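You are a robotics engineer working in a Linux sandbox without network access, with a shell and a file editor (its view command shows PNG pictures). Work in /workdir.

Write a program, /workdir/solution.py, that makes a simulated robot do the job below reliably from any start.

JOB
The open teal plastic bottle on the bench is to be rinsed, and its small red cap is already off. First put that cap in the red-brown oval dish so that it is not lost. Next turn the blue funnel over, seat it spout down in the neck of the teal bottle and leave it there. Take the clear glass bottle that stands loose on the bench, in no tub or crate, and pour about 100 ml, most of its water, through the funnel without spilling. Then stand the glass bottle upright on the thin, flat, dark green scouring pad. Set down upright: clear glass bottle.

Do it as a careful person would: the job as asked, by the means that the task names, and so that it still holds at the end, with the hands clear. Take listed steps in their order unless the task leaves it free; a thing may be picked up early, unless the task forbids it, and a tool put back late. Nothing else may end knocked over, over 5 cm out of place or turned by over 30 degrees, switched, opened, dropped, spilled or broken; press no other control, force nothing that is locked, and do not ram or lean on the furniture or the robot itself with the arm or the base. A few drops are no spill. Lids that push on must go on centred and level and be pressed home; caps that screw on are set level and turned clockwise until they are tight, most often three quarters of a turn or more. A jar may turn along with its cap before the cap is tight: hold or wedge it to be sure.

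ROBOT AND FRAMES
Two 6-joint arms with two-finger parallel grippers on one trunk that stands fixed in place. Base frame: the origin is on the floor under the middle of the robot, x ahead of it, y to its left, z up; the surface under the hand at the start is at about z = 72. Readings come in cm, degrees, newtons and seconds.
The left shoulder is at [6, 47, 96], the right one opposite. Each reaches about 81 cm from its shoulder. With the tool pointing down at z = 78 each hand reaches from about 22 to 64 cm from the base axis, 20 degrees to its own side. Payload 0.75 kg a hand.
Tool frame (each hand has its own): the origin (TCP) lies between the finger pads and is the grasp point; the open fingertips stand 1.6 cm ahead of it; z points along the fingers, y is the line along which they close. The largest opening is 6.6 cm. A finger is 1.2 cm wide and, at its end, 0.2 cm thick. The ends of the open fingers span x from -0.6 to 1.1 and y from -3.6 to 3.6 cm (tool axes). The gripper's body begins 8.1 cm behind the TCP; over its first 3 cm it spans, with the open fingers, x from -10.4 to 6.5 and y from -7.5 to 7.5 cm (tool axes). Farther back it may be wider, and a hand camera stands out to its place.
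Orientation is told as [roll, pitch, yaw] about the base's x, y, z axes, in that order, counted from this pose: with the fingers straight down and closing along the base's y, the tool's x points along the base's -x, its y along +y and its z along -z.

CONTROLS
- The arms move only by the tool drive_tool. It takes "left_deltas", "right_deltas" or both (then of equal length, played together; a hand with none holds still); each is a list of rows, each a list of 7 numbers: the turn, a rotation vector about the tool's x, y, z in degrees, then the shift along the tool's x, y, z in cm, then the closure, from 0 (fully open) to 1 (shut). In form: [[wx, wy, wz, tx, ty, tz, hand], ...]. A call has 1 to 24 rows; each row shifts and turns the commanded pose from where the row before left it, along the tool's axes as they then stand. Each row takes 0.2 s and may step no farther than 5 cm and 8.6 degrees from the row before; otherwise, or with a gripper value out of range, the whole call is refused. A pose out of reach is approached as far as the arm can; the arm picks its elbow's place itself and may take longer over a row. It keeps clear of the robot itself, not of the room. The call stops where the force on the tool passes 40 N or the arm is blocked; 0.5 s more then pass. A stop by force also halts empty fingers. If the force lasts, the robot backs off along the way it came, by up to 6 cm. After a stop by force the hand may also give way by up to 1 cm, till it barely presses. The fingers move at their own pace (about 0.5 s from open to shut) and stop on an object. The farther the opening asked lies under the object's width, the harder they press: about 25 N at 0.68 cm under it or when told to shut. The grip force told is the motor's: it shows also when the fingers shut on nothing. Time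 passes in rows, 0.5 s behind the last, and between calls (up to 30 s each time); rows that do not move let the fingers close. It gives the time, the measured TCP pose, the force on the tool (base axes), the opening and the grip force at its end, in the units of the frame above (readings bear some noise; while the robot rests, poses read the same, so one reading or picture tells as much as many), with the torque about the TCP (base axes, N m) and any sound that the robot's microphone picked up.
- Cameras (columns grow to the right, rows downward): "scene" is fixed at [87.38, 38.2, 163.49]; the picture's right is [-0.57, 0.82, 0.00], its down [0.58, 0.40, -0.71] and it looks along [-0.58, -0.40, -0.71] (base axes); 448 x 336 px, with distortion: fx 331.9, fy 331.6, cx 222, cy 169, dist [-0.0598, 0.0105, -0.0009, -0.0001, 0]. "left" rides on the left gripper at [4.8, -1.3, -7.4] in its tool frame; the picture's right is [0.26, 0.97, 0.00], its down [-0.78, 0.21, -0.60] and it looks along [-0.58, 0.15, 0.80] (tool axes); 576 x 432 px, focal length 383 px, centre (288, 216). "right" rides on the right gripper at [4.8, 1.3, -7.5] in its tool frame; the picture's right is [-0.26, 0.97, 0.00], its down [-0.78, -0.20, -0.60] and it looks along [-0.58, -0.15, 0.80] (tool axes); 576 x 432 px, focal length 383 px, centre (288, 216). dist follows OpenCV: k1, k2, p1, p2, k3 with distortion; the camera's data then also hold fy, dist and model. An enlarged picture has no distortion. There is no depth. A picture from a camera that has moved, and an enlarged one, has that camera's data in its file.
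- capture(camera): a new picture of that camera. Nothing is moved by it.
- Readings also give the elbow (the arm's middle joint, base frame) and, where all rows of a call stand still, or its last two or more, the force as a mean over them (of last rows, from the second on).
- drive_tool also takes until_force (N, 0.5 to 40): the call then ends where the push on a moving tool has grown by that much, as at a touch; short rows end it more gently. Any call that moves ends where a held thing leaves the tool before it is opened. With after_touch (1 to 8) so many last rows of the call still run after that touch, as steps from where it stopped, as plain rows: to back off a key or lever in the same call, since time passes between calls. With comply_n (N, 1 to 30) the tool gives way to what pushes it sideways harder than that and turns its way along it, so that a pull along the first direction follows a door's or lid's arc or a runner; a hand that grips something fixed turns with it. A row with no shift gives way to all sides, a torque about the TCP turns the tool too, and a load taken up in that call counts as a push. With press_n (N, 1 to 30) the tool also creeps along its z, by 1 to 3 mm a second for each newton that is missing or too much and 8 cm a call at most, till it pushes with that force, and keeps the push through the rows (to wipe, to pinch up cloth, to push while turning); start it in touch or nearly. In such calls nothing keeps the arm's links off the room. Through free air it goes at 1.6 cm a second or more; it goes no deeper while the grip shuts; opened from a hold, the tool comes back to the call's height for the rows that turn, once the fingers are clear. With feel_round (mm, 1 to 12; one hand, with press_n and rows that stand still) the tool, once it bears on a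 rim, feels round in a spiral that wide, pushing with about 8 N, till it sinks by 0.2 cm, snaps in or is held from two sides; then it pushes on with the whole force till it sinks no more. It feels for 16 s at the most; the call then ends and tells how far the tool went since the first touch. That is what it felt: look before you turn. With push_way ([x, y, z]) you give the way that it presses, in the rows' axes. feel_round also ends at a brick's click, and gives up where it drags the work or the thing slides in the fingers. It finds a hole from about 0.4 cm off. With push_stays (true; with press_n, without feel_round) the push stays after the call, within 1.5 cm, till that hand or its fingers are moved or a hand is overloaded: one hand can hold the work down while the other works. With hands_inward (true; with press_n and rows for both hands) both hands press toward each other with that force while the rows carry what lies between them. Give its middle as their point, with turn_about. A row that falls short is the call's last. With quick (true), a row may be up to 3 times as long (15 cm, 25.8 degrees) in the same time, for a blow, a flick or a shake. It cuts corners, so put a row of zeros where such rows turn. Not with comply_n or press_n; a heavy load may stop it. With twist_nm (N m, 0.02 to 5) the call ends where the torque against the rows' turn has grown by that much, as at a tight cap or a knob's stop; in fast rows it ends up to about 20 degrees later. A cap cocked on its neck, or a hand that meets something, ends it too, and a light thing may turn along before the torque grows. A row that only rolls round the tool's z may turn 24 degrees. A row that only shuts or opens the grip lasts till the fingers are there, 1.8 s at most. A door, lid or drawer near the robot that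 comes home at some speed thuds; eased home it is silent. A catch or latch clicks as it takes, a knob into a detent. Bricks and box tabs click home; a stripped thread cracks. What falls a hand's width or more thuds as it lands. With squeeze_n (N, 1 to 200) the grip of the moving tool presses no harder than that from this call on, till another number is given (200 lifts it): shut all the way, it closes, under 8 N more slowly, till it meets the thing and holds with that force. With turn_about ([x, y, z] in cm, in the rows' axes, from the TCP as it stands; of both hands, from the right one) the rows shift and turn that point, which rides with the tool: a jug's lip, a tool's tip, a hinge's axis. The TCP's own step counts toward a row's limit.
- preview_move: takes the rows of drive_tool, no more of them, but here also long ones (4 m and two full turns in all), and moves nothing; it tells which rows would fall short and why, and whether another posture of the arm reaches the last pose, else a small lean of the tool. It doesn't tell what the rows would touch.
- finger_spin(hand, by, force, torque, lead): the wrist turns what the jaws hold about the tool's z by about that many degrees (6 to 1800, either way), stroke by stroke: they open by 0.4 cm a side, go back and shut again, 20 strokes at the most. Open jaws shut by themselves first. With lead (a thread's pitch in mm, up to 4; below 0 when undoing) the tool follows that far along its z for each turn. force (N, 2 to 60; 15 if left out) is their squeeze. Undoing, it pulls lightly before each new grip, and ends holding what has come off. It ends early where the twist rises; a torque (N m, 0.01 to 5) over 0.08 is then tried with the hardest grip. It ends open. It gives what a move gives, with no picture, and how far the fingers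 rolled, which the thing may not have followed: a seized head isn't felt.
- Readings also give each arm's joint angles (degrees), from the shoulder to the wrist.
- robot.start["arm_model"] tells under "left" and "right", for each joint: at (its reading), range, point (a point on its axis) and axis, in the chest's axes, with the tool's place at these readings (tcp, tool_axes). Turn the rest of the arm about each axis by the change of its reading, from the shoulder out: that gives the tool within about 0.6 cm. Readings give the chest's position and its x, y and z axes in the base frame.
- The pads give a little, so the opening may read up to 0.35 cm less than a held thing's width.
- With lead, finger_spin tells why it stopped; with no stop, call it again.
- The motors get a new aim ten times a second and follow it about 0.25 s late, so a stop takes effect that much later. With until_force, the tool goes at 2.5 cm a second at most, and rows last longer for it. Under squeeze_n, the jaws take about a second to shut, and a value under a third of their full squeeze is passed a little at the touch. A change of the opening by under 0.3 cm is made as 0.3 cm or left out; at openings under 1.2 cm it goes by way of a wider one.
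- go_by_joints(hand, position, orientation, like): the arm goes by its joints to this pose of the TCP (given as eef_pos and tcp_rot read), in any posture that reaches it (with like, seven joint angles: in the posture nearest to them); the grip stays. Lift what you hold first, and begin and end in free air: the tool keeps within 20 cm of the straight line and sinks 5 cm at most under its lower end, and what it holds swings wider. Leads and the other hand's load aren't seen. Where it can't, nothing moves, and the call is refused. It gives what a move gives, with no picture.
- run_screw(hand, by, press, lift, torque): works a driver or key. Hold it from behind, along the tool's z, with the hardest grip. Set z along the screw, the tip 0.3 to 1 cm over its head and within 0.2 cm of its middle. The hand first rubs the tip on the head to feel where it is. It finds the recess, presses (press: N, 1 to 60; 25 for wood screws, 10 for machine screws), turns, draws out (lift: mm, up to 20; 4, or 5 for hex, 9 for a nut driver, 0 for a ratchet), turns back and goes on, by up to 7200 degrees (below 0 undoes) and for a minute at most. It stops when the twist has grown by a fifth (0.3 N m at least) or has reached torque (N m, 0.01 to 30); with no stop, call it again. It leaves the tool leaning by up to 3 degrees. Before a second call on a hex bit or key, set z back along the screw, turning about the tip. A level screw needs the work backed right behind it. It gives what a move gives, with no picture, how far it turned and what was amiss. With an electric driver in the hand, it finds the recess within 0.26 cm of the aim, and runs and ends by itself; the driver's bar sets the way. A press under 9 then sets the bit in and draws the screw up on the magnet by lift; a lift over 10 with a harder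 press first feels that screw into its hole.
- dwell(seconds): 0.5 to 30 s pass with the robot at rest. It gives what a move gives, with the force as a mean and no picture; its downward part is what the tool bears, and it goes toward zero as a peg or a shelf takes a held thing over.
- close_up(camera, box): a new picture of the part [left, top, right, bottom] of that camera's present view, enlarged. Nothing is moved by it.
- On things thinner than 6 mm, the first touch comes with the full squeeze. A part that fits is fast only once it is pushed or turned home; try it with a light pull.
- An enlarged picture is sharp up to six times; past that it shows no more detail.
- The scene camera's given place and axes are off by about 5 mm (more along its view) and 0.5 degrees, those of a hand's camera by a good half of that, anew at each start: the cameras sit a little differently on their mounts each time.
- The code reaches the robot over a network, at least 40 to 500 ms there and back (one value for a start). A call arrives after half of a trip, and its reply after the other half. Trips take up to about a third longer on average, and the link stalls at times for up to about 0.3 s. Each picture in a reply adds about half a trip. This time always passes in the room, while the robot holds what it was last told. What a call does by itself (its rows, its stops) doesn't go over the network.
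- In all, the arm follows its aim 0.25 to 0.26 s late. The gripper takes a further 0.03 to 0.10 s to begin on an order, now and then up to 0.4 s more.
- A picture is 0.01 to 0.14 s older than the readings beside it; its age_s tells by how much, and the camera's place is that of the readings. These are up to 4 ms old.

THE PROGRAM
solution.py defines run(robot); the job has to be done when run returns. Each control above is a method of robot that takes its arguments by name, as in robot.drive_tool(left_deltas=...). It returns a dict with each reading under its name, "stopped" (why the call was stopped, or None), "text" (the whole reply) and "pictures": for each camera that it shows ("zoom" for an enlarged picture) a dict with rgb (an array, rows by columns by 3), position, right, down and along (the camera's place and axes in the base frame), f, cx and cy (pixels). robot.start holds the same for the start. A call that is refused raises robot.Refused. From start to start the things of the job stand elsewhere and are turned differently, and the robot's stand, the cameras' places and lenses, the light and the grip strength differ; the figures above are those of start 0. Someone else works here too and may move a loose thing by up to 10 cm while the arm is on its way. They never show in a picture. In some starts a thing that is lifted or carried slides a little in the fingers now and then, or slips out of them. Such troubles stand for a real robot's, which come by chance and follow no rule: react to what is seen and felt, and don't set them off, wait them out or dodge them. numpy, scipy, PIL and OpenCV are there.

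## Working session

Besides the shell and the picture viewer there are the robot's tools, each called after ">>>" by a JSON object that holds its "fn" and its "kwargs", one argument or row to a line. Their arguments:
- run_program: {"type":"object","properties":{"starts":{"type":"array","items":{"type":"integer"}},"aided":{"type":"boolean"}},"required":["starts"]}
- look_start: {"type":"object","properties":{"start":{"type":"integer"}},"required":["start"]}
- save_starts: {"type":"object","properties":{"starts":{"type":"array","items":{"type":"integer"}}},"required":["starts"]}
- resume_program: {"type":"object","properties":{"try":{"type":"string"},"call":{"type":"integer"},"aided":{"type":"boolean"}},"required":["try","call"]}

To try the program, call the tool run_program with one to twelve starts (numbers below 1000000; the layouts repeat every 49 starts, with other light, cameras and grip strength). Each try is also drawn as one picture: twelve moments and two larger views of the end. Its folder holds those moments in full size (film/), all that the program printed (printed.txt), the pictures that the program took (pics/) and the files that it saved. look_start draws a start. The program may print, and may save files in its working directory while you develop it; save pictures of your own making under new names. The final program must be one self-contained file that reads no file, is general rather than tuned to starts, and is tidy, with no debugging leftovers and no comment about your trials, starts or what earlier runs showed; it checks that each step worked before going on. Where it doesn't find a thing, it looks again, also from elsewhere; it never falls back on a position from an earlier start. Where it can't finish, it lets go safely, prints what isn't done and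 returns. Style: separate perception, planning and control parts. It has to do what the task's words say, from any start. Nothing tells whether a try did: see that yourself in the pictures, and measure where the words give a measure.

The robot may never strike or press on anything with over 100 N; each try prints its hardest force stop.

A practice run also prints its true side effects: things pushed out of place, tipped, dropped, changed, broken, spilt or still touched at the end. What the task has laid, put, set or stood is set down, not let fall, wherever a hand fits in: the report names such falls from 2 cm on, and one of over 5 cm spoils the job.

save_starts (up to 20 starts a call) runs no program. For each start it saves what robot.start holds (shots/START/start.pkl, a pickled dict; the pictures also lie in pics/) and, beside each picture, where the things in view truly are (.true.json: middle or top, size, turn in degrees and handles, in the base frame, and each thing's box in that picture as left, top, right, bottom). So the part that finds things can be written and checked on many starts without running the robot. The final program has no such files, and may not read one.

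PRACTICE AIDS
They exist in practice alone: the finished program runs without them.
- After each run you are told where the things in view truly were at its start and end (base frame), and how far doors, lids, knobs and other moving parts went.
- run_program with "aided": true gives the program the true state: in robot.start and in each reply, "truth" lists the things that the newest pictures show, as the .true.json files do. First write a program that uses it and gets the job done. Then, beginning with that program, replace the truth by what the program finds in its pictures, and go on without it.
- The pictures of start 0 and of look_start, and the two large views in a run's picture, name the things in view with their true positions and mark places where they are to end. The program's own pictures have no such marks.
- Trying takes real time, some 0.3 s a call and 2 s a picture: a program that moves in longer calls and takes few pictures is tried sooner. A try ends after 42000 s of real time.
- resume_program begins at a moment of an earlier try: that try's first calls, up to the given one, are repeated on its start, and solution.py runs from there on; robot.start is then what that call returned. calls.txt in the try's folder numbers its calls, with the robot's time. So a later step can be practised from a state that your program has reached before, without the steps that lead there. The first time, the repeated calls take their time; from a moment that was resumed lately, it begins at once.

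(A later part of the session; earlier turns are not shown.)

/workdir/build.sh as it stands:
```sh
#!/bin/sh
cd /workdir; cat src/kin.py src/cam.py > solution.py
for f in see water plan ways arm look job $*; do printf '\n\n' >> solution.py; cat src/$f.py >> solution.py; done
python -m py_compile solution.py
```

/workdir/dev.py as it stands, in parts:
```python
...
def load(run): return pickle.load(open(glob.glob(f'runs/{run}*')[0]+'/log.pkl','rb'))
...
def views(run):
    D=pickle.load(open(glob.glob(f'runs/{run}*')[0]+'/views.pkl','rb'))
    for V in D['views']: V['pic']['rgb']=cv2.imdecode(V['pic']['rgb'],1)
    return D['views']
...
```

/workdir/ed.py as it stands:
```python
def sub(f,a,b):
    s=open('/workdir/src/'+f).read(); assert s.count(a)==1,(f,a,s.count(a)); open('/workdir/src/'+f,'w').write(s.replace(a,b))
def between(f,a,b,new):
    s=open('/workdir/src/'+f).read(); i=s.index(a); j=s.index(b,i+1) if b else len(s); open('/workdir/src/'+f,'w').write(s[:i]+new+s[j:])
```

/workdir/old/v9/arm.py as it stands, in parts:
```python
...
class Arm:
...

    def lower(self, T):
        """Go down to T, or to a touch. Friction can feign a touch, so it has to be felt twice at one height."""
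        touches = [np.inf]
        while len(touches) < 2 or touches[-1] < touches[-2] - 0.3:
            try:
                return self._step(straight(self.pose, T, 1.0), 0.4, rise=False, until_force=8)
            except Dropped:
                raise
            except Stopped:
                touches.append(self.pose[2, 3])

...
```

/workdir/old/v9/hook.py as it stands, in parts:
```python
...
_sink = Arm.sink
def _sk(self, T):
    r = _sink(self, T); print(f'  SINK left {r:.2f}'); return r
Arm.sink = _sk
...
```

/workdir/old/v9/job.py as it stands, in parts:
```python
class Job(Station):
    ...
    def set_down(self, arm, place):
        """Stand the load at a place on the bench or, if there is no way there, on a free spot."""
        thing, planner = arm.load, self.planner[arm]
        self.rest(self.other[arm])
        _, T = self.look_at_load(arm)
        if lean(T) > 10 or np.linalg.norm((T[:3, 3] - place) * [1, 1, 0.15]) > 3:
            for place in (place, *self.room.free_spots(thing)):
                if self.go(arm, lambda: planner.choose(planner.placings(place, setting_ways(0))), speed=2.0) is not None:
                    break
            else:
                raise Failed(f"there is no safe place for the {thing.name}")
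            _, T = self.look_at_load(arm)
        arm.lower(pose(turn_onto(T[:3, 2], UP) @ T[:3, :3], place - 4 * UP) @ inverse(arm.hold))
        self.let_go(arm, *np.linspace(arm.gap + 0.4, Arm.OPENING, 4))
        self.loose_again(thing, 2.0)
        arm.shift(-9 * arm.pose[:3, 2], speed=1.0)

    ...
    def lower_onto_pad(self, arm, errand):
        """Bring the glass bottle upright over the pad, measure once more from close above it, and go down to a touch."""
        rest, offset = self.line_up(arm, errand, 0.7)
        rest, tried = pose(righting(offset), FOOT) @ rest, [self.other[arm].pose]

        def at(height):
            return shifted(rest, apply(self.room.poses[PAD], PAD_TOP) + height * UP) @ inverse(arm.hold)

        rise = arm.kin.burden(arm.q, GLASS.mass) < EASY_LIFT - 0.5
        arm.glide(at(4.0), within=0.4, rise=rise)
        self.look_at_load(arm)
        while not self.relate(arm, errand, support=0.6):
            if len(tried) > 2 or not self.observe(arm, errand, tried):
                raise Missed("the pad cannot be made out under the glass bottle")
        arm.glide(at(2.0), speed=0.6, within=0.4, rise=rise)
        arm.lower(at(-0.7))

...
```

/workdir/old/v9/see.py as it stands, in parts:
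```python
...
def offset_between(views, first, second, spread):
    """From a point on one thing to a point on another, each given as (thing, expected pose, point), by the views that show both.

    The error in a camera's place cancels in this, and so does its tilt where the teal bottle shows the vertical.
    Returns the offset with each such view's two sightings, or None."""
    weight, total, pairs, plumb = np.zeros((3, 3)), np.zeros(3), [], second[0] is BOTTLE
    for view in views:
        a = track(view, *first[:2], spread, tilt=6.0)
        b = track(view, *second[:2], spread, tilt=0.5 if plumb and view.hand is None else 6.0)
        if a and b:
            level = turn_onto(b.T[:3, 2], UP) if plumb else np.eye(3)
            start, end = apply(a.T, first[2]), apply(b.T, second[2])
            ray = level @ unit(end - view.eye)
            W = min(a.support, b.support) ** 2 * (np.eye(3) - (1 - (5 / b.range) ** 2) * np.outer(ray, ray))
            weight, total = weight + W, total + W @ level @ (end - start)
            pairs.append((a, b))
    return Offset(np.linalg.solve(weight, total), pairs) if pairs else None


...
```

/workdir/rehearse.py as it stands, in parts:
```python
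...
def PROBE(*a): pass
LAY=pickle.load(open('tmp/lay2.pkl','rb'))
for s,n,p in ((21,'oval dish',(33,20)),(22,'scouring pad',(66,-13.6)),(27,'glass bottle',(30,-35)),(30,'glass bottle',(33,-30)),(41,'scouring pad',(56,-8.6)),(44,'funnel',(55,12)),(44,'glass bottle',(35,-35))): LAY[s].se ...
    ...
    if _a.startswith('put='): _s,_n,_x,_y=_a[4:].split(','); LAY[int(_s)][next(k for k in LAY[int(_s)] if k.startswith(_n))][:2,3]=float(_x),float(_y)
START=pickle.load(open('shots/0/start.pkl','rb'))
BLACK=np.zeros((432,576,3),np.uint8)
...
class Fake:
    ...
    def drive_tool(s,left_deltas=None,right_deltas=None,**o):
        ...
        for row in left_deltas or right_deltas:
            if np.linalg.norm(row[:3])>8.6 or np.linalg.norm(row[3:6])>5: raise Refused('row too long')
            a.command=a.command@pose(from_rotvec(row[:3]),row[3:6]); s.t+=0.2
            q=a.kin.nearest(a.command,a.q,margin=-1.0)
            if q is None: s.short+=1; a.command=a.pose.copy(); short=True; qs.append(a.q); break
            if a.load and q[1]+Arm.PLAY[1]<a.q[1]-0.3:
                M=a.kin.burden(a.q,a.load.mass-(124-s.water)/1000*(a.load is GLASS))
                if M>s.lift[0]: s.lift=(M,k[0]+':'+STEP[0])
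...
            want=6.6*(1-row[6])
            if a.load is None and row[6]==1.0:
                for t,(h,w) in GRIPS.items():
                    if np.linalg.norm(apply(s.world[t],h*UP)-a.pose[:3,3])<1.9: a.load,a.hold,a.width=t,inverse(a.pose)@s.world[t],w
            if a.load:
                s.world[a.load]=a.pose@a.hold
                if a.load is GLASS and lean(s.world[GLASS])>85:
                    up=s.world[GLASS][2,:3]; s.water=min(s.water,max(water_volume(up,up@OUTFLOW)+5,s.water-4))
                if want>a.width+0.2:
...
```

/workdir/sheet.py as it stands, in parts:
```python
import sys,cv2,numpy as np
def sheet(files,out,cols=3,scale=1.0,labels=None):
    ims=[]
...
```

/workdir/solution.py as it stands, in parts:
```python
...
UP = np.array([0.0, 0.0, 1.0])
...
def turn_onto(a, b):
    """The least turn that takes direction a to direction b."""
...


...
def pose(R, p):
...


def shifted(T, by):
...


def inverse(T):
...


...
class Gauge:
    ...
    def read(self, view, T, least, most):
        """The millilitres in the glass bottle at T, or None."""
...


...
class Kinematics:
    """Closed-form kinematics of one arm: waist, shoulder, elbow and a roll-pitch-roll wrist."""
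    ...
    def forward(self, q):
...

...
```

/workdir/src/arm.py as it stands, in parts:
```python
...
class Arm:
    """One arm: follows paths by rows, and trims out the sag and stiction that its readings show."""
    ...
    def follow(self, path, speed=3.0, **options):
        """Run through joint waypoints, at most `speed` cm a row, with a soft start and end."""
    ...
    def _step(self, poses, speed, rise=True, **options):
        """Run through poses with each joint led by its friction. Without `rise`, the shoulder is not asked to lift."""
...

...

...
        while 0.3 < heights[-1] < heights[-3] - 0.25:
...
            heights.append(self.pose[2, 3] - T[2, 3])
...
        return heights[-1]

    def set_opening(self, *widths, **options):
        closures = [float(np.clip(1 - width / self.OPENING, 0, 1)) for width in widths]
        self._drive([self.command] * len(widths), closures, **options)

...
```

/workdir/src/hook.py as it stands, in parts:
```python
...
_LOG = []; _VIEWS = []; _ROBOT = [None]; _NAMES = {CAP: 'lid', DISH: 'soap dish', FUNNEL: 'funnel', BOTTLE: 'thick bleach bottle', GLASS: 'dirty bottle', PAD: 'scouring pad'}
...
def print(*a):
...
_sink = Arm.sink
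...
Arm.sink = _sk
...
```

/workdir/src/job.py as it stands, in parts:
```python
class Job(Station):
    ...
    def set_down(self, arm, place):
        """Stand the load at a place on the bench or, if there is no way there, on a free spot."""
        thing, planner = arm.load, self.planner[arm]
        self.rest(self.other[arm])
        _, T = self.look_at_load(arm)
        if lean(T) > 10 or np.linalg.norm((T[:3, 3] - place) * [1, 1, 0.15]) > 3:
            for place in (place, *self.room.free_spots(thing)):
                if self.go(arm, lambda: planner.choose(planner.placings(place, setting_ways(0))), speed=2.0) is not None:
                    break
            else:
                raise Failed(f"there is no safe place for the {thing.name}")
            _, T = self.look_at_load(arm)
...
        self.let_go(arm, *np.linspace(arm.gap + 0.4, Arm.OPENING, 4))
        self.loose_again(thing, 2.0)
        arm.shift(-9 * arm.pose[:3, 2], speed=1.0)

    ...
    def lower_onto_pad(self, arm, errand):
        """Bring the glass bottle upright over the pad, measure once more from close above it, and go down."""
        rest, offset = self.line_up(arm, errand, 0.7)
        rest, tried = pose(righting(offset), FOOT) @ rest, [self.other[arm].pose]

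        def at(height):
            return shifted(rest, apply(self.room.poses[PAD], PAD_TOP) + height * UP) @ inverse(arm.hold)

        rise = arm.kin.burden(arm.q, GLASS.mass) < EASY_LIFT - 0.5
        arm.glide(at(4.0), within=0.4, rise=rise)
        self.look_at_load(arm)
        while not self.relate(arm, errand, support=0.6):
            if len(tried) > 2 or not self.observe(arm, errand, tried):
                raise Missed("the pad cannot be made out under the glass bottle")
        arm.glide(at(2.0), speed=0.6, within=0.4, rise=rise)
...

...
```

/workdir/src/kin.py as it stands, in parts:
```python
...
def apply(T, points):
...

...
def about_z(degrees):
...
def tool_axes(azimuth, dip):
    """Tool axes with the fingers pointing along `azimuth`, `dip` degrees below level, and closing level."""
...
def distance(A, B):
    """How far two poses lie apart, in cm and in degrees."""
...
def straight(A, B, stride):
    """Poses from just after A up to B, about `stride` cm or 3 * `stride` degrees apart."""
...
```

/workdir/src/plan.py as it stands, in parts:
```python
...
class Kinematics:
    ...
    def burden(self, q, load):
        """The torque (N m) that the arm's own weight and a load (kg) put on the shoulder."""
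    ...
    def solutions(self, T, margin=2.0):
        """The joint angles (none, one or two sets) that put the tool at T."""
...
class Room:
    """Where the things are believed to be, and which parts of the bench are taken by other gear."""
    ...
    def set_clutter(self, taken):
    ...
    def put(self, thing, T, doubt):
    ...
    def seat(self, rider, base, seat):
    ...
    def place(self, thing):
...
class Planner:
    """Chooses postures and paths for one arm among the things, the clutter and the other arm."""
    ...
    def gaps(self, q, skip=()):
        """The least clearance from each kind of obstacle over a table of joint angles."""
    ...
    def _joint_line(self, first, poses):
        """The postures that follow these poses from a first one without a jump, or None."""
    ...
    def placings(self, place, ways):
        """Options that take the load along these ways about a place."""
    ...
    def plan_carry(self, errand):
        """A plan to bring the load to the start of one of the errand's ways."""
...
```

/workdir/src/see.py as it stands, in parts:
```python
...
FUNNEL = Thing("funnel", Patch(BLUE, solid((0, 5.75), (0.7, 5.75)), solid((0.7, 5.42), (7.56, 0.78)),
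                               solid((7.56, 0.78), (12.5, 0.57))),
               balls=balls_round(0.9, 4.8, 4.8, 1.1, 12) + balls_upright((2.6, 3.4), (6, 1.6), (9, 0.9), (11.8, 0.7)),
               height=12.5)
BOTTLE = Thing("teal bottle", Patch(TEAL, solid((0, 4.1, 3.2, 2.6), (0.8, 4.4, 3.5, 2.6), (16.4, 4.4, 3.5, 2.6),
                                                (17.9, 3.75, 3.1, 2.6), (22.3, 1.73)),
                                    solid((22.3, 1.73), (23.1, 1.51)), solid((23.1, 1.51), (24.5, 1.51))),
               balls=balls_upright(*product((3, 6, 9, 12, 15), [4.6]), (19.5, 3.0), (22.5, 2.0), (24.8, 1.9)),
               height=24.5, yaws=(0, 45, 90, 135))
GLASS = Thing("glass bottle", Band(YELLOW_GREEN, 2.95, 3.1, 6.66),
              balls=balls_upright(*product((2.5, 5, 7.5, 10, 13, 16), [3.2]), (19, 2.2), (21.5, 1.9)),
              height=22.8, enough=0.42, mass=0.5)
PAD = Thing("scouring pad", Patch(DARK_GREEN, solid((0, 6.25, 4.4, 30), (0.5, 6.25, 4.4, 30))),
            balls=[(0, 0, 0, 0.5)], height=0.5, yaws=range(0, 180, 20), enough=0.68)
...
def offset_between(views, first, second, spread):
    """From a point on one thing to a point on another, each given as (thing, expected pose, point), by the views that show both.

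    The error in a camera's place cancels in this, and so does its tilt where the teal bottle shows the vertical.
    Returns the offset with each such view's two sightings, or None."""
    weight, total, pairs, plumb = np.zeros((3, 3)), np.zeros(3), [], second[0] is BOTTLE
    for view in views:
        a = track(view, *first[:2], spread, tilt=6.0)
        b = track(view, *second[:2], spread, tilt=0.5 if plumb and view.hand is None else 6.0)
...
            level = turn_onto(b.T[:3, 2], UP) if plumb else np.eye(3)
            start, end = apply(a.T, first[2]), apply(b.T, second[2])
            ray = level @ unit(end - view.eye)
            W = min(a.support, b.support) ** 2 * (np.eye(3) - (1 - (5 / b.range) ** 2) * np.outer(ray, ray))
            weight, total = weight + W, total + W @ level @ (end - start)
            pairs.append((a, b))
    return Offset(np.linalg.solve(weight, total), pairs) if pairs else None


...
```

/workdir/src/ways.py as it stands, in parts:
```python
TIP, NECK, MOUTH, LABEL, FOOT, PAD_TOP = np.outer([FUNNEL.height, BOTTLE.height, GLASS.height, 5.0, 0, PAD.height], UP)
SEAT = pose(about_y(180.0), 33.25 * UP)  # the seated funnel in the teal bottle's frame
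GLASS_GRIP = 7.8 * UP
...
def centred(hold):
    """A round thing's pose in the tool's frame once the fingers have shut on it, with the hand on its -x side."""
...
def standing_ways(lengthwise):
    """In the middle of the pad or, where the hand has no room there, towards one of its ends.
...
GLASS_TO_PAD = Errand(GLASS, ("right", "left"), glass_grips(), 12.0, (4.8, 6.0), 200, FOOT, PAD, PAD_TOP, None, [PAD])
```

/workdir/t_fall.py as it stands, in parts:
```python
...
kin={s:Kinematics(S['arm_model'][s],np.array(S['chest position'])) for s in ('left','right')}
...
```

```bash
cd /workdir && grep -n "overhang" src/see.py && cat > tmp/e11.py <<'E'
from ed import *
between('arm.py','    def lower(self, T):','    def set_opening','''    def sink(self, T, **options):
        """Go down to T in short steps, and ease off where the tool is held up; returns the height that is left.

        It goes by the tool's progress, because friction in the joints feigns a touch in the force."""
        heights, sags = [np.inf, np.inf, self.pose[2, 3] - T[2, 3]], []
        while 0.3 < heights[-1] < heights[-3] - 0.25:
            sags.append(self.sag)
            self._step([shifted(T, max(heights[-1] - 0.9, 0) * UP)], 0.5, **options)
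            heights.append(self.pose[2, 3] - T[2, 3])
        if heights[-1] > 0.3:
            self.sag = sags[-2]
            self.follow([self.q - self.sag], 0.5)
        return heights[-1]

''')
sub('job.py',"arm.lower(pose(turn_onto(T[:3, 2], UP) @ T[:3, :3], place - 4 * UP) @ inverse(arm.hold))","arm.sink(pose(turn_onto(T[:3, 2], UP) @ T[:3, :3], place - 4 * UP) @ inverse(arm.hold), rise=False)")
sub('job.py',"arm.lower(at(-0.7))","arm.sink(at(-1.0), rise=False)")
sub('job.py',"and go down to a touch.","and go down.")
sub('see.py',"        if a and b:\n","        if a and b and (b.support > 0.6 or not plumb):\n")
sub('hook.py',"""def _sk(self, T):
    r = _sink(self, T); print(f'  SINK left {r:.2f}'); return r""","""def _sk(self, T, **k):
    n = len(_LOG); r = _sink(self, T, **k)
    print(f'  SINK left {r:.2f}', 'foot z %.1f' % (self.pose @ self.hold)[2, 3], 'z/Fz', *['%.1f/%.0f' % (self.kin.forward(np.array(e[2])[Kinematics.JOINTS])[2, 3], e[3][2]) for e in _LOG[n:]]); return r""")
E
PYTHONPATH=. python tmp/e11.py && python - <<'E'
s=open('/workdir/rehearse.py').read()
old="            if o.get('until_force') and a.load and s.world[a.load][2,3]<72.2: stop='force'; a.command=a.pose.copy(); break\n"
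assert old in s
s=s.replace(old,"")
old="            if 1: a.q=np.clip(a.q,q-Arm.PLAY,q+Arm.PLAY); a.pose=a.kin.forward(a.q)\n"
assert old in s
s=s.replace(old,"            qn=np.clip(a.q,q-Arm.PLAY,q+Arm.PLAY); Tn=a.kin.forward(qn)\n            if not (a.load and (Tn@a.hold)[2,3]<71.7 and Tn[2,3]<a.pose[2,3]): a.q,a.pose=qn,Tn\n")
open('/workdir/rehearse.py','w').write(s)
E
./build.sh && awk 'length>130' solution.py; grep -n "lower" solution.py; time ./reh.sh q
```

```text
327:    `poses` are those of the job's things, which do not count. Rims overhang, so all well beyond these things counts as covered."""
    `poses` are those of the job's things, which do not count. Rims overhang, so all well beyond these things counts as covered."""
245:    """The near half of a strip round a cylinder: a label on clear glass. Unless it is `whole`, it has no lower edge."""
1360:        self.insertions = 0  # how often the spout has been lowered towards the neck
1677:    def lower_onto_pad(self, arm, errand):
1699:            self.lower_onto_pad(arm, errand)
11 ok  364s llr  LIFT 12.4 r:tip (11)
16 ok  352s llr  LIFT 11.3 r:tip (13)
bad 0
29 ok  376s llr  things -0.2 r:stand_glass (13)
32 ok  361s llr  things 1.0 r:stand_glass (12)
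40 ok  447s llrr  bench -1.1 l:set_down (18)
45 ok  383s llr  LIFT 11.6 r:tip (14)
bad 0
real	5m35.335s
user	10m40.607s
sys	0m5.537s
```

```bash
cd /workdir && python - <<'E'
from ed import *
sub('see.py','''    `poses` are those of the job's things, which do not count. Rims overhang, so all well beyond these things counts as covered."""''','''    `poses` are those of the job's things. As rims overhang, all that lies well beyond these things counts as covered too."""''')
E
./build.sh && awk 'length>130' solution.py; ./build.sh hook; mkdir -p old/v10 && cp src/*.py old/v10/
```

```text
(no output)
```

>>> {"fn": "run_program", "kwargs": {
  "starts": [306,288,311,316,317,318,319,320,321,322,323,324]
}}

```text
start 306: the program ran to its end; ended at 453 s after 265 calls; force stops 0; side effects: none; picture: runs/047_start306/film.png
truly, at the start (base frame, cm): 
truly, at the end (base frame, cm): 
About 101 ml are poured.
The job is done.

start 288: the program ran to its end; ended at 413 s after 241 calls; force stops 0; side effects: none; picture: runs/047_start288/film.png
truly, at the start (base frame, cm): 
truly, at the end (base frame, cm): 
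About 98 ml are poured.
The job is done.

start 311: the program ran to its end; ended at 437 s after 234 calls; force stops 0; side effects: none; picture: runs/047_start311/film.png
truly, at the start (base frame, cm): 
truly, at the end (base frame, cm): 
About 97 ml are poured.
The job is done.

start 316: the program ran to its end; ended at 392 s after 244 calls; force stops 0; side effects: none; picture: runs/047_start316/film.png
truly, at the start (base frame, cm): 
truly, at the end (base frame, cm): 
About 101 ml are poured.
The job is done.

start 317: the program ran to its end; ended at 681 s after 335 calls; force stops 0; side effects: none; picture: runs/047_start317/film.png
truly, at the start (base frame, cm): 
truly, at the end (base frame, cm): 
Trying again: the funnel has slid in the fingers.
About 99 ml are poured.
The job is done.

start 318: the program ran to its end; ended at 474 s after 237 calls; force stops 0; side effects: none; picture: runs/047_start318/film.png
truly, at the start (base frame, cm): 
truly, at the end (base frame, cm): 
About 97 ml are poured.
The job is done.

start 319: the program ran to its end; ended at 392 s after 218 calls; force stops 0; side effects: none; picture: runs/047_start319/film.png
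truly, at the start (base frame, cm): 
truly, at the end (base frame, cm): 
About 100 ml are poured.
The job is done.

start 320: the program ran to its end; ended at 477 s after 246 calls; force stops 0; side effects: none; picture: runs/047_start320/film.png
truly, at the start (base frame, cm): lid middle [32.0, 0.0, 73.4], turned -90.0 degrees; soap dish middle [30.2, 19.7, 73.5], turned -54.0 degrees; funnel middle [56.2, 11.6, 78.2], turned -7.0 degrees; thick bleach bottle middle [55.0, -4.7, 85.1], turned -56.0 degrees; dirty bottle middle [32.4, -19.6, 83.4], turned 27.0 degrees; scouring pad middle [61.1, -18.7, 72.3], its own corners [[57.5, -11.5, 72.3], [55.7, -23.9, 72.3], [64.4, -25.7, 72.5], [66.1, -13.3, 72.3]], 100% lying open
truly, at the end (base frame, cm): 
About 96 ml are poured.
The job is done.

start 321: the program ran to its end; ended at 468 s after 269 calls; force stops 0; side effects: none; picture: runs/047_start321/film.png
truly, at the start (base frame, cm): 
truly, at the end (base frame, cm): 
About 98 ml are poured.
The job is done.

start 322: the program ran to its end; ended at 419 s after 251 calls; force stops 0; side effects: none; picture: runs/047_start322/film.png
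truly, at the start (base frame, cm): lid middle [37.0, 0.0, 73.4], turned -90.0 degrees; soap dish middle [37.0, 22.4, 73.5], turned -4.0 degrees; funnel middle [55.7, 14.2, 78.2], turned 67.0 degrees; thick bleach bottle middle [55.5, -2.6, 85.1], turned -16.0 degrees; dirty bottle middle [33.4, -38.7, 83.4], turned 116.0 degrees; scouring pad middle [66.1, -18.6, 72.3], its own corners [[62.5, -11.5, 72.3], [60.7, -23.8, 72.3], [69.4, -25.7, 72.5], [71.1, -13.3, 72.3]], 100% lying open
truly, at the end (base frame, cm): 
truly, parts that move: marble slides from 0 (shut) to 53 (open) mm: -0 at the start, -0 to -0 on the way, -0 at the end
About 100 ml are poured.
The job is done.

start 323: the program ran to its end; ended at 651 s after 242 calls; force stops 0; side effects: none; picture: runs/047_start323/film.png
truly, at the start (base frame, cm): lid middle [32.0, 15.0, 73.4], turned -90.0 degrees; soap dish middle [24.3, 38.8, 73.5], turned -81.0 degrees; funnel middle [57.6, 22.7, 78.2], turned 26.0 degrees; thick bleach bottle middle [50.0, -5.8, 85.1], turned -113.0 degrees; dirty bottle middle [44.2, -26.5, 83.4], turned 173.0 degrees; scouring pad middle [61.1, -3.6, 72.3], its own corners [[57.5, 3.5, 72.3], [55.7, -8.8, 72.3], [64.4, -10.7, 72.5], [66.1, 1.7, 72.3]], 100% lying open; clean bottle middle [57.5, -51.6, 84.2], turned 9.0 degrees; clean bottle middle [59.6, -44.7, 84.2], turned 128.0 degrees
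truly, at the end (base frame, cm): 
About 96 ml are poured.
Trying again: there is no way to bring the glass bottle to the scouring pad.
Trying again: there is no way to bring the glass bottle to the scouring pad.
Trying again: there is no way to bring the glass bottle to the scouring pad.
Trying again: there is no way to bring the glass bottle to the scouring pad.
Trying again: there is no way to bring the glass bottle to the scouring pad.
Trying again: there is no way to bring the glass bottle to the scouring pad.
Trying again: there is no way to bring the glass bottle to the scouring pad.
Not done: stand the glass bottle on the pad.

start 324: the program ran to its end; ended at 451 s after 242 calls; force stops 0; side effects: none; picture: runs/047_start324/film.png
truly, at the start (base frame, cm): 
truly, at the end (base frame, cm): 
About 95 ml are poured.
The job is done.
```

```bash
cd /workdir; grep "pad" runs/047_start323/trace.txt | cut -c1-150 | head -20; awk '/stand_glass/{f=1} f' runs/047_start323/trace.txt | cut -c1-150 | head -24;  awk '/stand_glass/{f=1} f' runs/047_start323/trace.txt | grep -v "plan" | cut -c1-250 | tail -8; grep -H SINK runs/047*/trace.txt | sed 's/runs.047_start//; s/.trace.txt: *SINK//' | cut -c1-190; python t_fall.py 047; python t_map.py 047_start323 047_start320 047_start322 047_start317
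```

```text
  v4 c4 right spot scouring pad: [60.51  1.88 74.31] ax [-0.03  0.01  1.  ] sup 0.95 vis 0.59 
  v6 c8 right spot scouring pad: [57.69 -1.02 74.04] ax [0.   0.01 1.  ] sup 0.97 vis 0.68 
  v7 c9 scene spot scouring pad: [60.31 -2.89 72.2 ] ax [-0.  0.  1.] sup 1.00 vis 1.00 
  v9 c15 left spot scouring pad: [56.1  -2.76 71.95] ax [ 0.04 -0.02  1.  ] sup 0.91 vis 0.71 
  v37 c113 right spot scouring pad: [61.19  0.59 74.13] ax [-0.05 -0.01  1.  ] sup 0.81 vis 0.66 
Trying again: there is no way to bring the glass bottle to the scouring pad.
Trying again: there is no way to bring the glass bottle to the scouring pad.
Trying again: there is no way to bring the glass bottle to the scouring pad.
Trying again: there is no way to bring the glass bottle to the scouring pad.
Trying again: there is no way to bring the glass bottle to the scouring pad.
Trying again: there is no way to bring the glass bottle to the scouring pad.
Trying again: there is no way to bring the glass bottle to the scouring pad.
Not done: stand the glass bottle on the pad.
[393s c211] stand_glass
  plan left 0.9 [  0. -11.  78.   0. 112.   0.] [41.5 46.  44.5 37.3 16.4] 0.0s
  v62 c213 in hand glass bottle: height 8.30 slide -0.08 gap 5.19
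  plan right None 0.1s
[397s c213] hand_over glass bottle right 
  plan right 9.7 [ 50.  35. 100. -72. -46.  46.] [ 6.9 39.5  8.3 11.8 31.6] 0.1s
  plan right None 0.8s
  plan left None 0.6s
  plan right 9.4 [  68.   48.   73. -103.   31.  118.] [ 9.9 32.6  8.3 11.8 28.6] 0.1s
  plan right None 0.8s
  plan left None 0.6s
  plan right 9.3 [  67.   38.   95. -139.   27.  149.] [10.1 35.8  8.3 10.9 32.3] 0.1s
  plan right None 0.8s
  plan left None 0.7s
  plan right 9.7 [ 46.  31. 108. -72. -49.  42.] [ 7.4 43.2  8.3 11.8 30. ] 0.1s
  plan right None 0.7s
  plan left None 0.7s
  plan right 9.6 [ 53.  39.  91. -74. -42.  51.] [ 7.6 35.9  8.3 11.8 31.6] 0.1s
  plan right None 0.7s
  plan left None 0.6s
  plan right 9.3 [  69.   43.   84. -127.   24.  137.] [11.8 32.2  8.3 10.9 32.3] 0.1s
  plan right None 0.8s
  plan left None 0.7s
  plan right 16.4 [  62.   56.   57. -100.   14.  105.] [ 7.6 30.   8.3 15.7 24.3] 0.1s
[397s c219] hand_over glass bottle right 
Trying again: there is no way to bring the glass bottle to the scouring pad.
[397s c219] set_down right 
  v69 c220 in hand glass bottle: height 7.27 slide -0.0 gap 5.19
  v70 c222 in hand glass bottle: height 7.27 slide 1.52 gap 5.0
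  SINK left 3.28 foot z 71.3 z/Fz 87.2/2 86.3/2 85.4/3 84.5/4 83.7/4 82.8/3 81.9/5 81.1/4 80.2/7 80.2/20 80.1/30 80.1/0
[633s c234] let_go right    
Not done: stand the glass bottle on the pad.
288 left -0.02 foot z 108.8 z/Fz 101.8/6 100.9/4 99.7/5
288 left 1.21 foot z 72.5 z/Fz 81.9/5 81.3/5 81.2/7 81.0/10 81.1/-2
306 left 0.09 foot z 109.4 z/Fz 102.3/5 101.4/5 100.8/5
306 left 1.63 foot z 72.6 z/Fz 81.9/3 81.5/4 81.5/5 81.4/12 81.5/2
311 left -0.11 foot z 108.9 z/Fz 102.4/4 101.5/5 100.5/6
311 left 2.06 foot z 73.2 z/Fz 81.2/6 81.0/8 80.9/7 81.0/-2
316 left -0.18 foot z 109.0 z/Fz 102.6/6 101.6/6 100.7/5
316 left 1.62 foot z 72.5 z/Fz 80.7/3 80.4/8 80.3/10 80.2/10 80.3/1
317 left 2.34 foot z 70.3 z/Fz 89.4/7 88.7/6 88.0/8 87.0/6 86.1/8 85.2/8 84.6/8 83.5/9 82.7/8 81.7/9 81.2/9 80.7/11 80.6/16 80.6/14 80.6/4
317 left 0.04 foot z 109.3 z/Fz 102.0/5 101.2/5 100.3/5
317 left 1.28 foot z 72.4 z/Fz 82.2/1 81.4/4 81.1/7 81.1/8 81.1/9 81.1/2
318 left -0.00 foot z 109.3 z/Fz 102.4/5 101.5/6 100.5/5
318 left 1.60 foot z 72.7 z/Fz 81.5/1 80.8/5 80.6/11 80.6/14 80.7/0
319 left 0.14 foot z 108.9 z/Fz 102.2/5 101.1/4 100.6/5
319 left 0.47 foot z 72.6 z/Fz 82.2/6 81.4/5 80.7/6 80.6/7 80.5/8 80.6/-2
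320 left 0.14 foot z 108.1 z/Fz 101.2/5 100.3/5 99.6/4
320 left 1.64 foot z 72.6 z/Fz 81.0/5 80.7/8 80.6/11 80.5/10 80.6/-0
321 left 0.17 foot z 108.7 z/Fz 101.8/5 100.6/5 100.2/4
321 left 1.76 foot z 72.9 z/Fz 81.4/4 80.8/9 80.8/10 80.8/14 80.9/2
322 left -0.01 foot z 109.6 z/Fz 102.5/4 101.8/5 100.9/5
322 left 2.07 foot z 72.4 z/Fz 80.2/7 80.1/10 80.0/10 80.1/-0
323 left 0.01 foot z 108.3 z/Fz 101.1/5 100.2/6 99.3/5
323 left 3.28 foot z 71.3 z/Fz 87.2/2 86.3/2 85.4/3 84.5/4 83.7/4 82.8/3 81.9/5 81.1/4 80.2/7 80.2/20 80.1/30 80.1/0
324 left 0.13 foot z 109.6 z/Fz 102.8/5 102.1/5 101.1/5
324 left 1.74 foot z 71.4 z/Fz 79.3/5 79.1/8 79.0/8 79.0/12 79.1/1
047_start288 seen descent 3.8 tcp descent 3.7 fall 0.1  side 0.4 sup 0.94 0.93 stops 0
047_start306 seen descent 3.5 tcp descent 3.6 fall -0.1  side 1.1 sup 0.92 0.99 stops 0
047_start311 seen descent 3.3 tcp descent 3.3 fall 0.0  side 0.3 sup 0.87 0.93 stops 0
047_start316 seen descent 2.9 tcp descent 3.0 fall -0.1  side 0.6 sup 0.74 0.97 stops 0
047_start317 seen descent 3.5 tcp descent 3.5 fall 0.0  side 0.1 sup 0.89 0.96 stops 0
047_start318 seen descent 3.9 tcp descent 3.8 fall 0.1  side 0.3 sup 0.77 0.86 stops 0
047_start319 seen descent 4.1 tcp descent 4.2 fall -0.1  side 0.3 sup 0.61 0.88 stops 0
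047_start320 seen descent 4.3 tcp descent 3.8 fall 0.5  side 0.4 sup 0.64 0.76 stops 0
047_start321 seen descent 4.5 tcp descent 4.1 fall 0.4  side 0.4 sup 0.78 0.94 stops 0
047_start324 seen descent 3.4 tcp descent 3.4 fall 0.0  side 0.3 sup 0.74 0.96 stops 0
```

View /workdir/tmp/a.png

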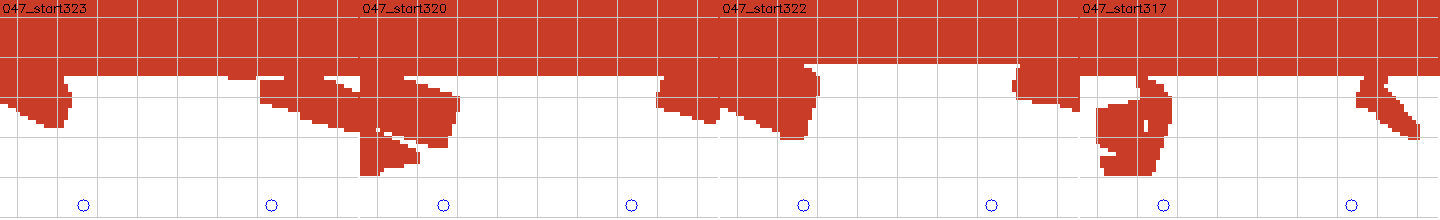

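```bash
cd /workdir && awk '/\] pour/{f=1} /stand_glass/{exit} f' runs/047_start323/trace.txt | grep -v "WATER\|in hand\|PROBE" | cut -c1-150 | head -40; grep "teal" runs/047_start323/trace.txt | grep spot | cut -c1-120
```

```text
[217s c110] pour
  plan right 0.6 [  0. -11.  78.   0. 112.   0.] [28.5 46.  44.5 37.3 21.3] 0.0s
  plan right 4.3 [ 69.  54.  83. -55.  93. 143.] [ 8.  46.   4.4  3.9 32.5] 1.6s
[222s c111] pick right glass bottle
[222s c111] inspect right glass bottle
  plan right 0.8 [ 34. -19. 131.  -1.  53.   5.] [11.9 46.  22.2 15.5 24.3] 0.2s
  v37 c113 right spot glass bottle: [ 45.32 -23.88  73.5 ] ax [-0.08 -0.04  1.  ] sup 0.80 vis 1.00 
  v37 c113 right spot scouring pad: [61.19  0.59 74.13] ax [-0.05 -0.01  1.  ] sup 0.81 vis 0.66 
  plan right 4.8 [ 70.  51.  90. -62.  86. 144.] [ 8.1 46.   4.4  2.4 32.2] 1.7s
[235s c114] close_in right glass bottle   
  v38 c116 right track glass bottle: [ 43.32 -26.17  70.84] ax [0.09 0.03 1.  ] sup 0.93 vis 1.00 
  v39 c119 right track glass bottle: [ 43.   -26.25  70.9 ] ax [0.09 0.03 1.  ] sup 0.93 vis 1.00 
  v40 c122 right track glass bottle: [ 42.85 -26.38  71.11] ax [0.1  0.02 1.  ] sup 0.88 vis 0.86 
  plan right 2.4 [ 56.   5.  91. -71.  74.  91.] [ 9.  46.  35.2 34.5 21.2] 0.1s
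[263s c135] line_up right glass bottle 
  plan right 2.4 [ 56.   5.  91. -71.  74.  91.] [ 9.  46.  35.2 34.5 21.2] 0.1s
  plan left 2.0 [ 39.   9.  60.  23.  77. -34.] [19.  15.8 46.1 37.6 30.2] 0.1s
  v43 c139 left track glass bottle: [ 44.5  -22.01 101.52] ax [-0.04 -0.02  1.  ] sup 0.80 vis 1.00 
  v43 c139 left track funnel: [ 50.8   -5.11 102.34] ax [-0.02  0.03 -1.  ] sup 0.85 vis 0.74 
  v44 c140 scene track glass bottle: NONE
  v44 c140 scene track funnel: [ 49.59  -5.48 104.65] ax [-0.08 -0.03 -1.  ] sup 0.80 vis 1.00 
  OFFSET glass bottle -> funnel [ 6.5  17.02 -4.17] expected [ 5.49 14.67 -5.78]
  v52 c163 left track funnel: [ 50.82  -5.1  102.32] ax [-0.03  0.03 -1.  ] sup 0.91 vis 0.73 
  still there True (1.6,)
  v56 c178 left track funnel: [ 50.79  -5.11 102.4 ] ax [-0.03  0.03 -1.  ] sup 0.85 vis 0.73 
  still there True (1.6,)
  v59 c190 left track funnel: [ 50.83  -5.19 102.32] ax [-0.03  0.03 -1.  ] sup 0.88 vis 0.73 
  still there True (1.6,)
About 96 ml are poured.
  v4 c4 right spot teal bottle: [49.91 -0.7  72.92] ax [-0.03 -0.04  1.  ] sup 0.83 vis 1.00 
  v7 c9 scene spot teal bottle: [49.16 -5.15 71.94] ax [0. 0. 1.] sup 0.74 vis 1.00 
  v9 c15 left spot teal bottle: [48.23 -6.17 69.55] ax [-0.04 -0.04  1.  ] sup 0.86 vis 0.81 
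```

```bash
cd /workdir && awk '/\] seat_funnel/{f=1} /\] pour/{exit} f' runs/047_start323/trace.txt | grep "OFFSET" ; cat > t_323.py <<'E'
from dev import *
D=pickle.load(open('runs/047_start323/views.pkl','rb'))
class R: start=pickle.load(open('shots/0/start.pkl','rb'))
r,l=Arm(R,'right'),Arm(R,'left'); l.q=np.array([0,-11,78,0,112,0.]); r.q=np.array([56,5,91,-71,74,91.]); r.gap=5.2
V=D['views'][62]; r.load,r.hold=GLASS,V['hold']
room=Room(); room.free=D['free']; room.put(PAD,pose(about_z(81.),[60.31,-2.89,72]),1)
e=GLASS_TO_PAD._replace(ways=standing_ways(room.poses[PAD][:3,0]))
for p in ((49.2,-5.2,72),(51,-5,72),(51,-3,73),(52,-4,74),(52,-6,74),(53,-4,74)):
    room.put(BOTTLE,pose(np.eye(3),p),1); room.seat(FUNNEL,BOTTLE,SEAT); P=Planner(r,l,room)
    opts=P.placings(apply(room.poses[PAD],PAD_TOP),e.ways); best=[]
    for cost,keys,label in opts:
        poses=[T for a,b in zip(keys,keys[1:]) for T in straight(a,b,2.0)]
        for q in r.kin.solutions(keys[0]):
            line=P._joint_line(q,poses)
            if line is not None: g=P.gaps(line,[PAD]); best.append(((g-P.NEEDED).min(),cost,np.degrees(np.arctan2(label[1,0],label[0,0])),label[:2,3],g,np.array([P.gaps(q,[PAD])[0] for q in line]).round(1)))
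    best.sort(key=lambda a:-a[0]); pl=P.plan_carry(e); print(p,pl and round(pl.cost,1),len(best))
    for b in best[:3]: print('   ',*b)
E
python t_323.py
```

```text
  OFFSET funnel -> teal bottle [ 1.03 -1.58 -7.62] expected [ 0.05 -0.25 -6.85]
  OFFSET funnel -> teal bottle [-0.21 -0.06 -3.61] expected [-0.08  0.09 -3.57]
  OFFSET funnel -> teal bottle [-0.12  0.03 -3.71] expected [-0.21 -0.06 -3.61]
  OFFSET funnel -> teal bottle [-0.16 -0.02 -3.69] expected [-0.12  0.03 -3.71]
  OFFSET funnel -> teal bottle [0.37 0.23 3.89] expected [0.   0.   3.75]
(49.2, -5.2, 72) 24.6 39
    0.47398650807011816 5 80.0 [-0.38 -2.37] [ 0.67 46.   -0.2  21.04  6.12] [3.3 2.5 1.7 1.3 0.7 0.7 0.8 1.3 1.9 2.8 3.5 4.5]
    0.47398650807011816 5 80.0 [-0.38 -2.37] [ 0.67 46.   -0.2  21.04  6.12] [3.3 2.5 1.7 1.3 0.7 0.7 0.8 1.3 1.9 2.8 3.5 4.5]
    -0.49760069718511285 5 70.0 [-0.38 -2.37] [-0.3  46.   -0.2  22.51  7.77] [ 2.3  1.4  0.8  0.1 -0.2 -0.3 -0.2  0.3  0.9  1.5  2.4  3.1]
(51, -5, 72) None 39
    -0.8155414552774138 5 80.0 [-0.38 -2.37] [-0.62 46.   -0.2  21.04  6.12] [ 2.   1.1  0.4 -0.2 -0.6 -0.6 -0.5 -0.2  0.7  1.4  2.3  3.5]
    -0.8155414552774138 5 80.0 [-0.38 -2.37] [-0.62 46.   -0.2  21.04  6.12] [ 2.   1.1  0.4 -0.2 -0.6 -0.6 -0.5 -0.2  0.7  1.4  2.3  3.5]
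    -1.8481713047684984 5 70.0 [-0.38 -2.37] [-1.65 46.   -0.2  22.51  7.77] [ 1.   0.3 -0.6 -0.9 -1.6 -1.6 -1.5 -0.9 -0.4  0.5  1.2  2.2]
(51, -3, 73) 26.9 39
    0.0017082784995105516 5 80.0 [-0.38 -2.37] [ 0.2  46.   -0.2  21.04  6.12] [3.1 2.2 1.6 1.  0.2 0.3 0.3 1.1 1.8 2.8 4.  5.3]
    0.0017082784995096634 5 80.0 [-0.38 -2.37] [ 0.2  46.   -0.2  21.04  6.12] [3.1 2.2 1.6 1.  0.2 0.3 0.3 1.1 1.8 2.8 4.  5.3]
    -0.395363980585217 5 70.0 [-0.38 -2.37] [-0.2  46.   -0.2  22.51  7.77] [ 2.2  1.4  0.8  0.3 -0.2 -0.1 -0.1  0.3  1.2  1.9  2.9  4.1]
(52, -4, 74) None 39
    -1.3564891382669584 5 80.0 [-0.38 -2.37] [-1.16 46.   -0.2  21.04  6.12] [ 1.6  0.8  0.2 -0.5 -1.1 -1.2 -1.  -0.3  0.3  1.3  2.5  3.9]
    -1.3564891382669584 5 80.0 [-0.38 -2.37] [-1.16 46.   -0.2  21.04  6.12] [ 1.6  0.8  0.2 -0.5 -1.1 -1.2 -1.  -0.3  0.3  1.3  2.5  3.9]
    -1.7286523828052787 5 70.0 [-0.38 -2.37] [-1.53 46.   -0.2  22.51  7.77] [ 0.7  0.1 -0.4 -1.3 -1.5 -1.5 -1.5 -1.  -0.2  0.4  1.4  2.7]
(52, -6, 74) None 39
    -2.2291848860561605 5 80.0 [-0.38 -2.37] [-2.03 46.   -0.2  21.04  6.12] [ 0.2 -0.2 -0.9 -1.6 -2.  -1.9 -1.9 -1.4 -0.6 -0.1  0.9  2.1]
    -2.229184886056163 5 80.0 [-0.38 -2.37] [-2.03 46.   -0.2  21.04  6.12] [ 0.2 -0.2 -0.9 -1.6 -2.  -1.9 -1.9 -1.4 -0.6 -0.1  0.9  2.1]
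    -3.259057151830824 5 70.0 [-0.38 -2.37] [-3.06 46.   -0.2  22.51  7.77] [-0.8 -1.4 -1.8 -2.2 -3.1 -2.9 -3.  -2.  -1.7 -0.9 -0.3  0.9]
(53, -4, 74) None 39
    -2.2249464450429333 5 80.0 [-0.38 -2.37] [-2.02 46.   -0.2  21.04  6.12] [ 1.1  0.1 -0.7 -1.2 -1.9 -2.  -1.9 -1.1 -0.5  0.6  2.   3.5]
    -2.224946445042934 5 80.0 [-0.38 -2.37] [-2.02 46.   -0.2  21.04  6.12] [ 1.1  0.1 -0.7 -1.2 -1.9 -2.  -1.9 -1.1 -0.5  0.6  2.   3.5]
    -2.6310089340883285 5 70.0 [-0.38 -2.37] [-2.43 46.   -0.2  22.51  7.77] [ 0.1 -0.6 -1.1 -2.  -2.3 -2.4 -2.3 -1.7 -1.1 -0.2  1.   2.4]
```

```bash
cd /workdir && cat > t_tight.py <<'E'
from dev import *
LAY=pickle.load(open('tmp/lay2.pkl','rb'))
class R: start=pickle.load(open('shots/0/start.pkl','rb'))
r,l=Arm(R,'right'),Arm(R,'left'); l.q=np.array([0,-11,78,0,112,0.]); r.q=np.array([56,5,91,-71,74,91.]); r.gap=5.2
def best(room,ways,show=0):
    P=Planner(r,l,room); out=[]
    for cost,keys,label in P.placings(apply(room.poses[PAD],PAD_TOP),ways):
        poses=[T for a,b in zip(keys,keys[1:]) for T in straight(a,b,2.0)]
        for q in r.kin.solutions(keys[0]):
            line=P._joint_line(q,poses)
            if line is not None:
                g=P.gaps(line,[PAD])
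                if np.all(g[1:]>P.NEEDED[1:]): out.append((round(g[0],1),cost,round(np.degrees(np.arctan2(label[1,0],label[0,0]))),label[:2,3].round(1),line[:,2].min().round(),r.kin.burden(line,.4).max().round(1)))
    return sorted(out,key=lambda a:-a[0])
def ways2(T,side,step):
    return [(0,[shifted(A,9*UP-6*A[:3,0]),shifted(A,4*UP),A,shifted(A,-9*A[:3,0])],A) for yaw,end,s in product(range(0,130,step),(0,1,-1),side) for A in [pose(about_z(yaw),T[:3,:2]@[2.4*end,s])]]
for s in range(49):
    L=LAY[s]
    if 'scouring pad' not in L or distance(L['scouring pad'],L['teal bottle'])[0]>19: continue
    room=Room(); room.set_clutter(np.uint8(Room.CELLS[...,0]>L['scouring pad'][0,3]+10)); room.put(PAD,L['scouring pad'],1); room.put(BOTTLE,L['teal bottle'],1); room.seat(FUNNEL,BOTTLE,SEAT)
    r.load=GLASS; r.hold=centred(inverse(pose(tool_axes(0,20),GLASS_GRIP+[0.7,0,0])))
    print(s,(room.place(BOTTLE)-room.place(PAD))[:2].round(1),'|',*best(room,ways2(room.poses[PAD],[0],10))[0],'|',*best(room,ways2(room.poses[PAD],[0,1.2,-1.2],5))[0])
E
python t_tight.py
```

```text
6 [-16.8   5.9] | 10.6 0 90 [ 0.3 -2.4] 52.0 13.0 | 11.5 0 85 [ 1.5 -2.2] 54.0 13.1
8 [-16.3  -1.5] | 7.3 0 90 [ 0.3 -2.4] 64.0 12.8 | 8.8 0 95 [ 1.5 -2.2] 51.0 13.2
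10 [-16.4  -6. ] | 2.4 0 70 [ 0.3 -2.4] 57.0 13.4 | 3.5 0 70 [ 1.5 -2.2] 51.0 13.6
11 [-8.1 14.6] | 11.0 0 80 [ 0.3 -2.4] 56.0 13.4 | 11.2 0 75 [ 1.5 -2.2] 56.0 13.5
12 [-18.5  -3.5] | 8.6 0 90 [ 0.3 -2.4] 52.0 13.0 | 8.7 0 85 [ 1.5 -2.2] 54.0 13.1
18 [-14.   -0.2] | 5.2 0 100 [-0.5 -2.3] 60.0 12.7 | 6.4 0 100 [ 0.6 -2.6] 55.0 12.9
26 [-6.1 13.9] | 9.7 0 80 [ 0.3 -2.4] 66.0 12.7 | 10.0 0 85 [ 1.5 -2.2] 54.0 13.1
29 [-11.1  -2.2] | 0.4 0 70 [ 0.3 -2.4] 58.0 13.7 | 0.9 0 70 [ 1.5 -2.2] 53.0 13.9
30 [-15.4   3.2] | 7.2 0 80 [-0.3 -2.4] 65.0 12.9 | 8.5 0 85 [ 0.9 -2.5] 53.0 13.3
31 [-11.8   7.9] | 7.5 0 70 [ 0.3 -2.4] 52.0 13.7 | 7.9 0 65 [ 1.5 -2.2] 53.0 13.8
32 [-14.6  -2.2] | 5.5 0 90 [ 0.3 -2.4] 64.0 12.8 | 7.0 0 95 [ 1.5 -2.2] 51.0 13.2
34 [-17.   -0.6] | 5.0 0 70 [-0.3 -2.4] 59.0 13.4 | 6.1 0 70 [ 0.9 -2.5] 54.0 13.6
36 [-17.1   3.4] | 7.7 0 70 [-0.5 -2.3] 60.0 13.3 | 8.8 0 70 [ 0.7 -2.6] 55.0 13.5
37 [-7.9 13.3] | 9.5 0 80 [-0.3 -2.4] 63.0 12.8 | 10.1 0 80 [ 0.9 -2.5] 58.0 13.0
40 [-13.1   0.2] | 2.8 0 70 [-0.3 -2.4] 60.0 13.3 | 3.9 0 70 [ 0.8 -2.5] 54.0 13.5
42 [-13.5   9.7] | 9.6 0 90 [-0.3 -2.4] 55.0 13.1 | 10.5 0 85 [ 0.9 -2.5] 57.0 13.1
43 [-16.7  -0.9] | 7.1 0 90 [-0.5 -2.3] 60.0 12.9 | 8.2 0 90 [ 0.6 -2.6] 55.0 13.1
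```

```bash
cd /workdir && cat > t_tight2.py <<'E'
exec(open('t_tight.py').read().split('for s in range(49)')[0])
r,l=l,r; l.q=np.array([0,-11,78,0,112,0.]); r.q=np.array([0,-11,78,0,112,0.]); r.gap=5.2
def ways2(T,side,step):
    return [(0,[shifted(A,9*UP-6*A[:3,0]),shifted(A,4*UP),A,shifted(A,-9*A[:3,0])],A) for yaw,end,s in product(range(-130,10,step),(0,1,-1),side) for A in [pose(about_z(yaw),T[:3,:2]@[2.4*end,s])]]
for s in (29,10,40,18,34):
    L=LAY[s]
    room=Room(); room.set_clutter(np.uint8(Room.CELLS[...,0]>L['scouring pad'][0,3]+10)); room.put(PAD,L['scouring pad'],1); room.put(BOTTLE,L['teal bottle'],1); room.seat(FUNNEL,BOTTLE,SEAT)
    r.load=GLASS; r.hold=centred(inverse(pose(tool_axes(0,20),GLASS_GRIP+[0.7,0,0])))
    print(s,room.place(PAD),(room.place(BOTTLE)-room.place(PAD))[:2].round(1),'|',*best(room,ways2(room.poses[PAD],[0],10))[:3])
print(r.kin.hand,np.linalg.norm(r.kin.upper),r.kin.fore,r.kin.limits)
E
python t_tight2.py; grep -l "" runs/*_start{29,78,127,176,225,274}/trace.txt 2>/dev/null; for r in runs/041_start127 runs/042_start225; do awk '/stand_glass/{f=1} f' $r/trace.txt | grep "plan right" | head -3; done
```

```text
29 [61.1 -3.6 72. ] [-11.1  -2.2] | (np.float64(1.8), 0, -60, array([-0.3,  2.4]), np.float64(52.0), np.float64(14.2)) (np.float64(1.8), 0, -60, array([-0.3,  2.4]), np.float64(52.0), np.float64(14.2)) (np.float64(0.8), 0, -50, array([-0.3,  2.4]), np.float64(57.0), np.float64(14.1))
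10 [ 66.1 -18.6  72. ] [-16.4  -6. ] |
40 [ 66.13 -17.78  72.  ] [-13.1   0.2] |
18 [55.03 -9.41 72.  ] [-14.   -0.2] | (np.float64(2.4), 0, -60, array([0.5, 2.3]), np.float64(53.0), np.float64(14.2)) (np.float64(2.4), 0, -60, array([0.5, 2.3]), np.float64(53.0), np.float64(14.2)) (np.float64(0.7), 0, -50, array([0.5, 2.3]), np.float64(56.0), np.float64(14.2))
34 [ 65.36 -13.84  72.  ] [-17.   -0.6] |
19.971406632935448 30.584115158035882 30.002953187944257 [[-175.  175.]
 [-104.   70.]
 [   2.  178.]
 [-175.  175.]
 [-105.  126.]
 [-175.  175.]]
runs/031_start127/trace.txt
runs/036_start127/trace.txt
runs/037_start127/trace.txt
runs/038_start127/trace.txt
runs/039_start127/trace.txt
runs/040_start127/trace.txt
runs/041_start127/trace.txt
runs/042_start225/trace.txt
  plan right 18.8 [ 19.  48.  72. -95. -56.  68.] [ 4.4 46.   8.8 27.9  8.2] 0.1s
  plan right 18.8 [ 19.  48.  72. -95. -56.  68.] [ 4.4 46.   8.8 27.9  8.2] 0.1s
  plan right 4.5 [  0. -11.  78.   0. 112.   0.] [37.4 46.  44.5 37.3 21.2] 0.1s
```

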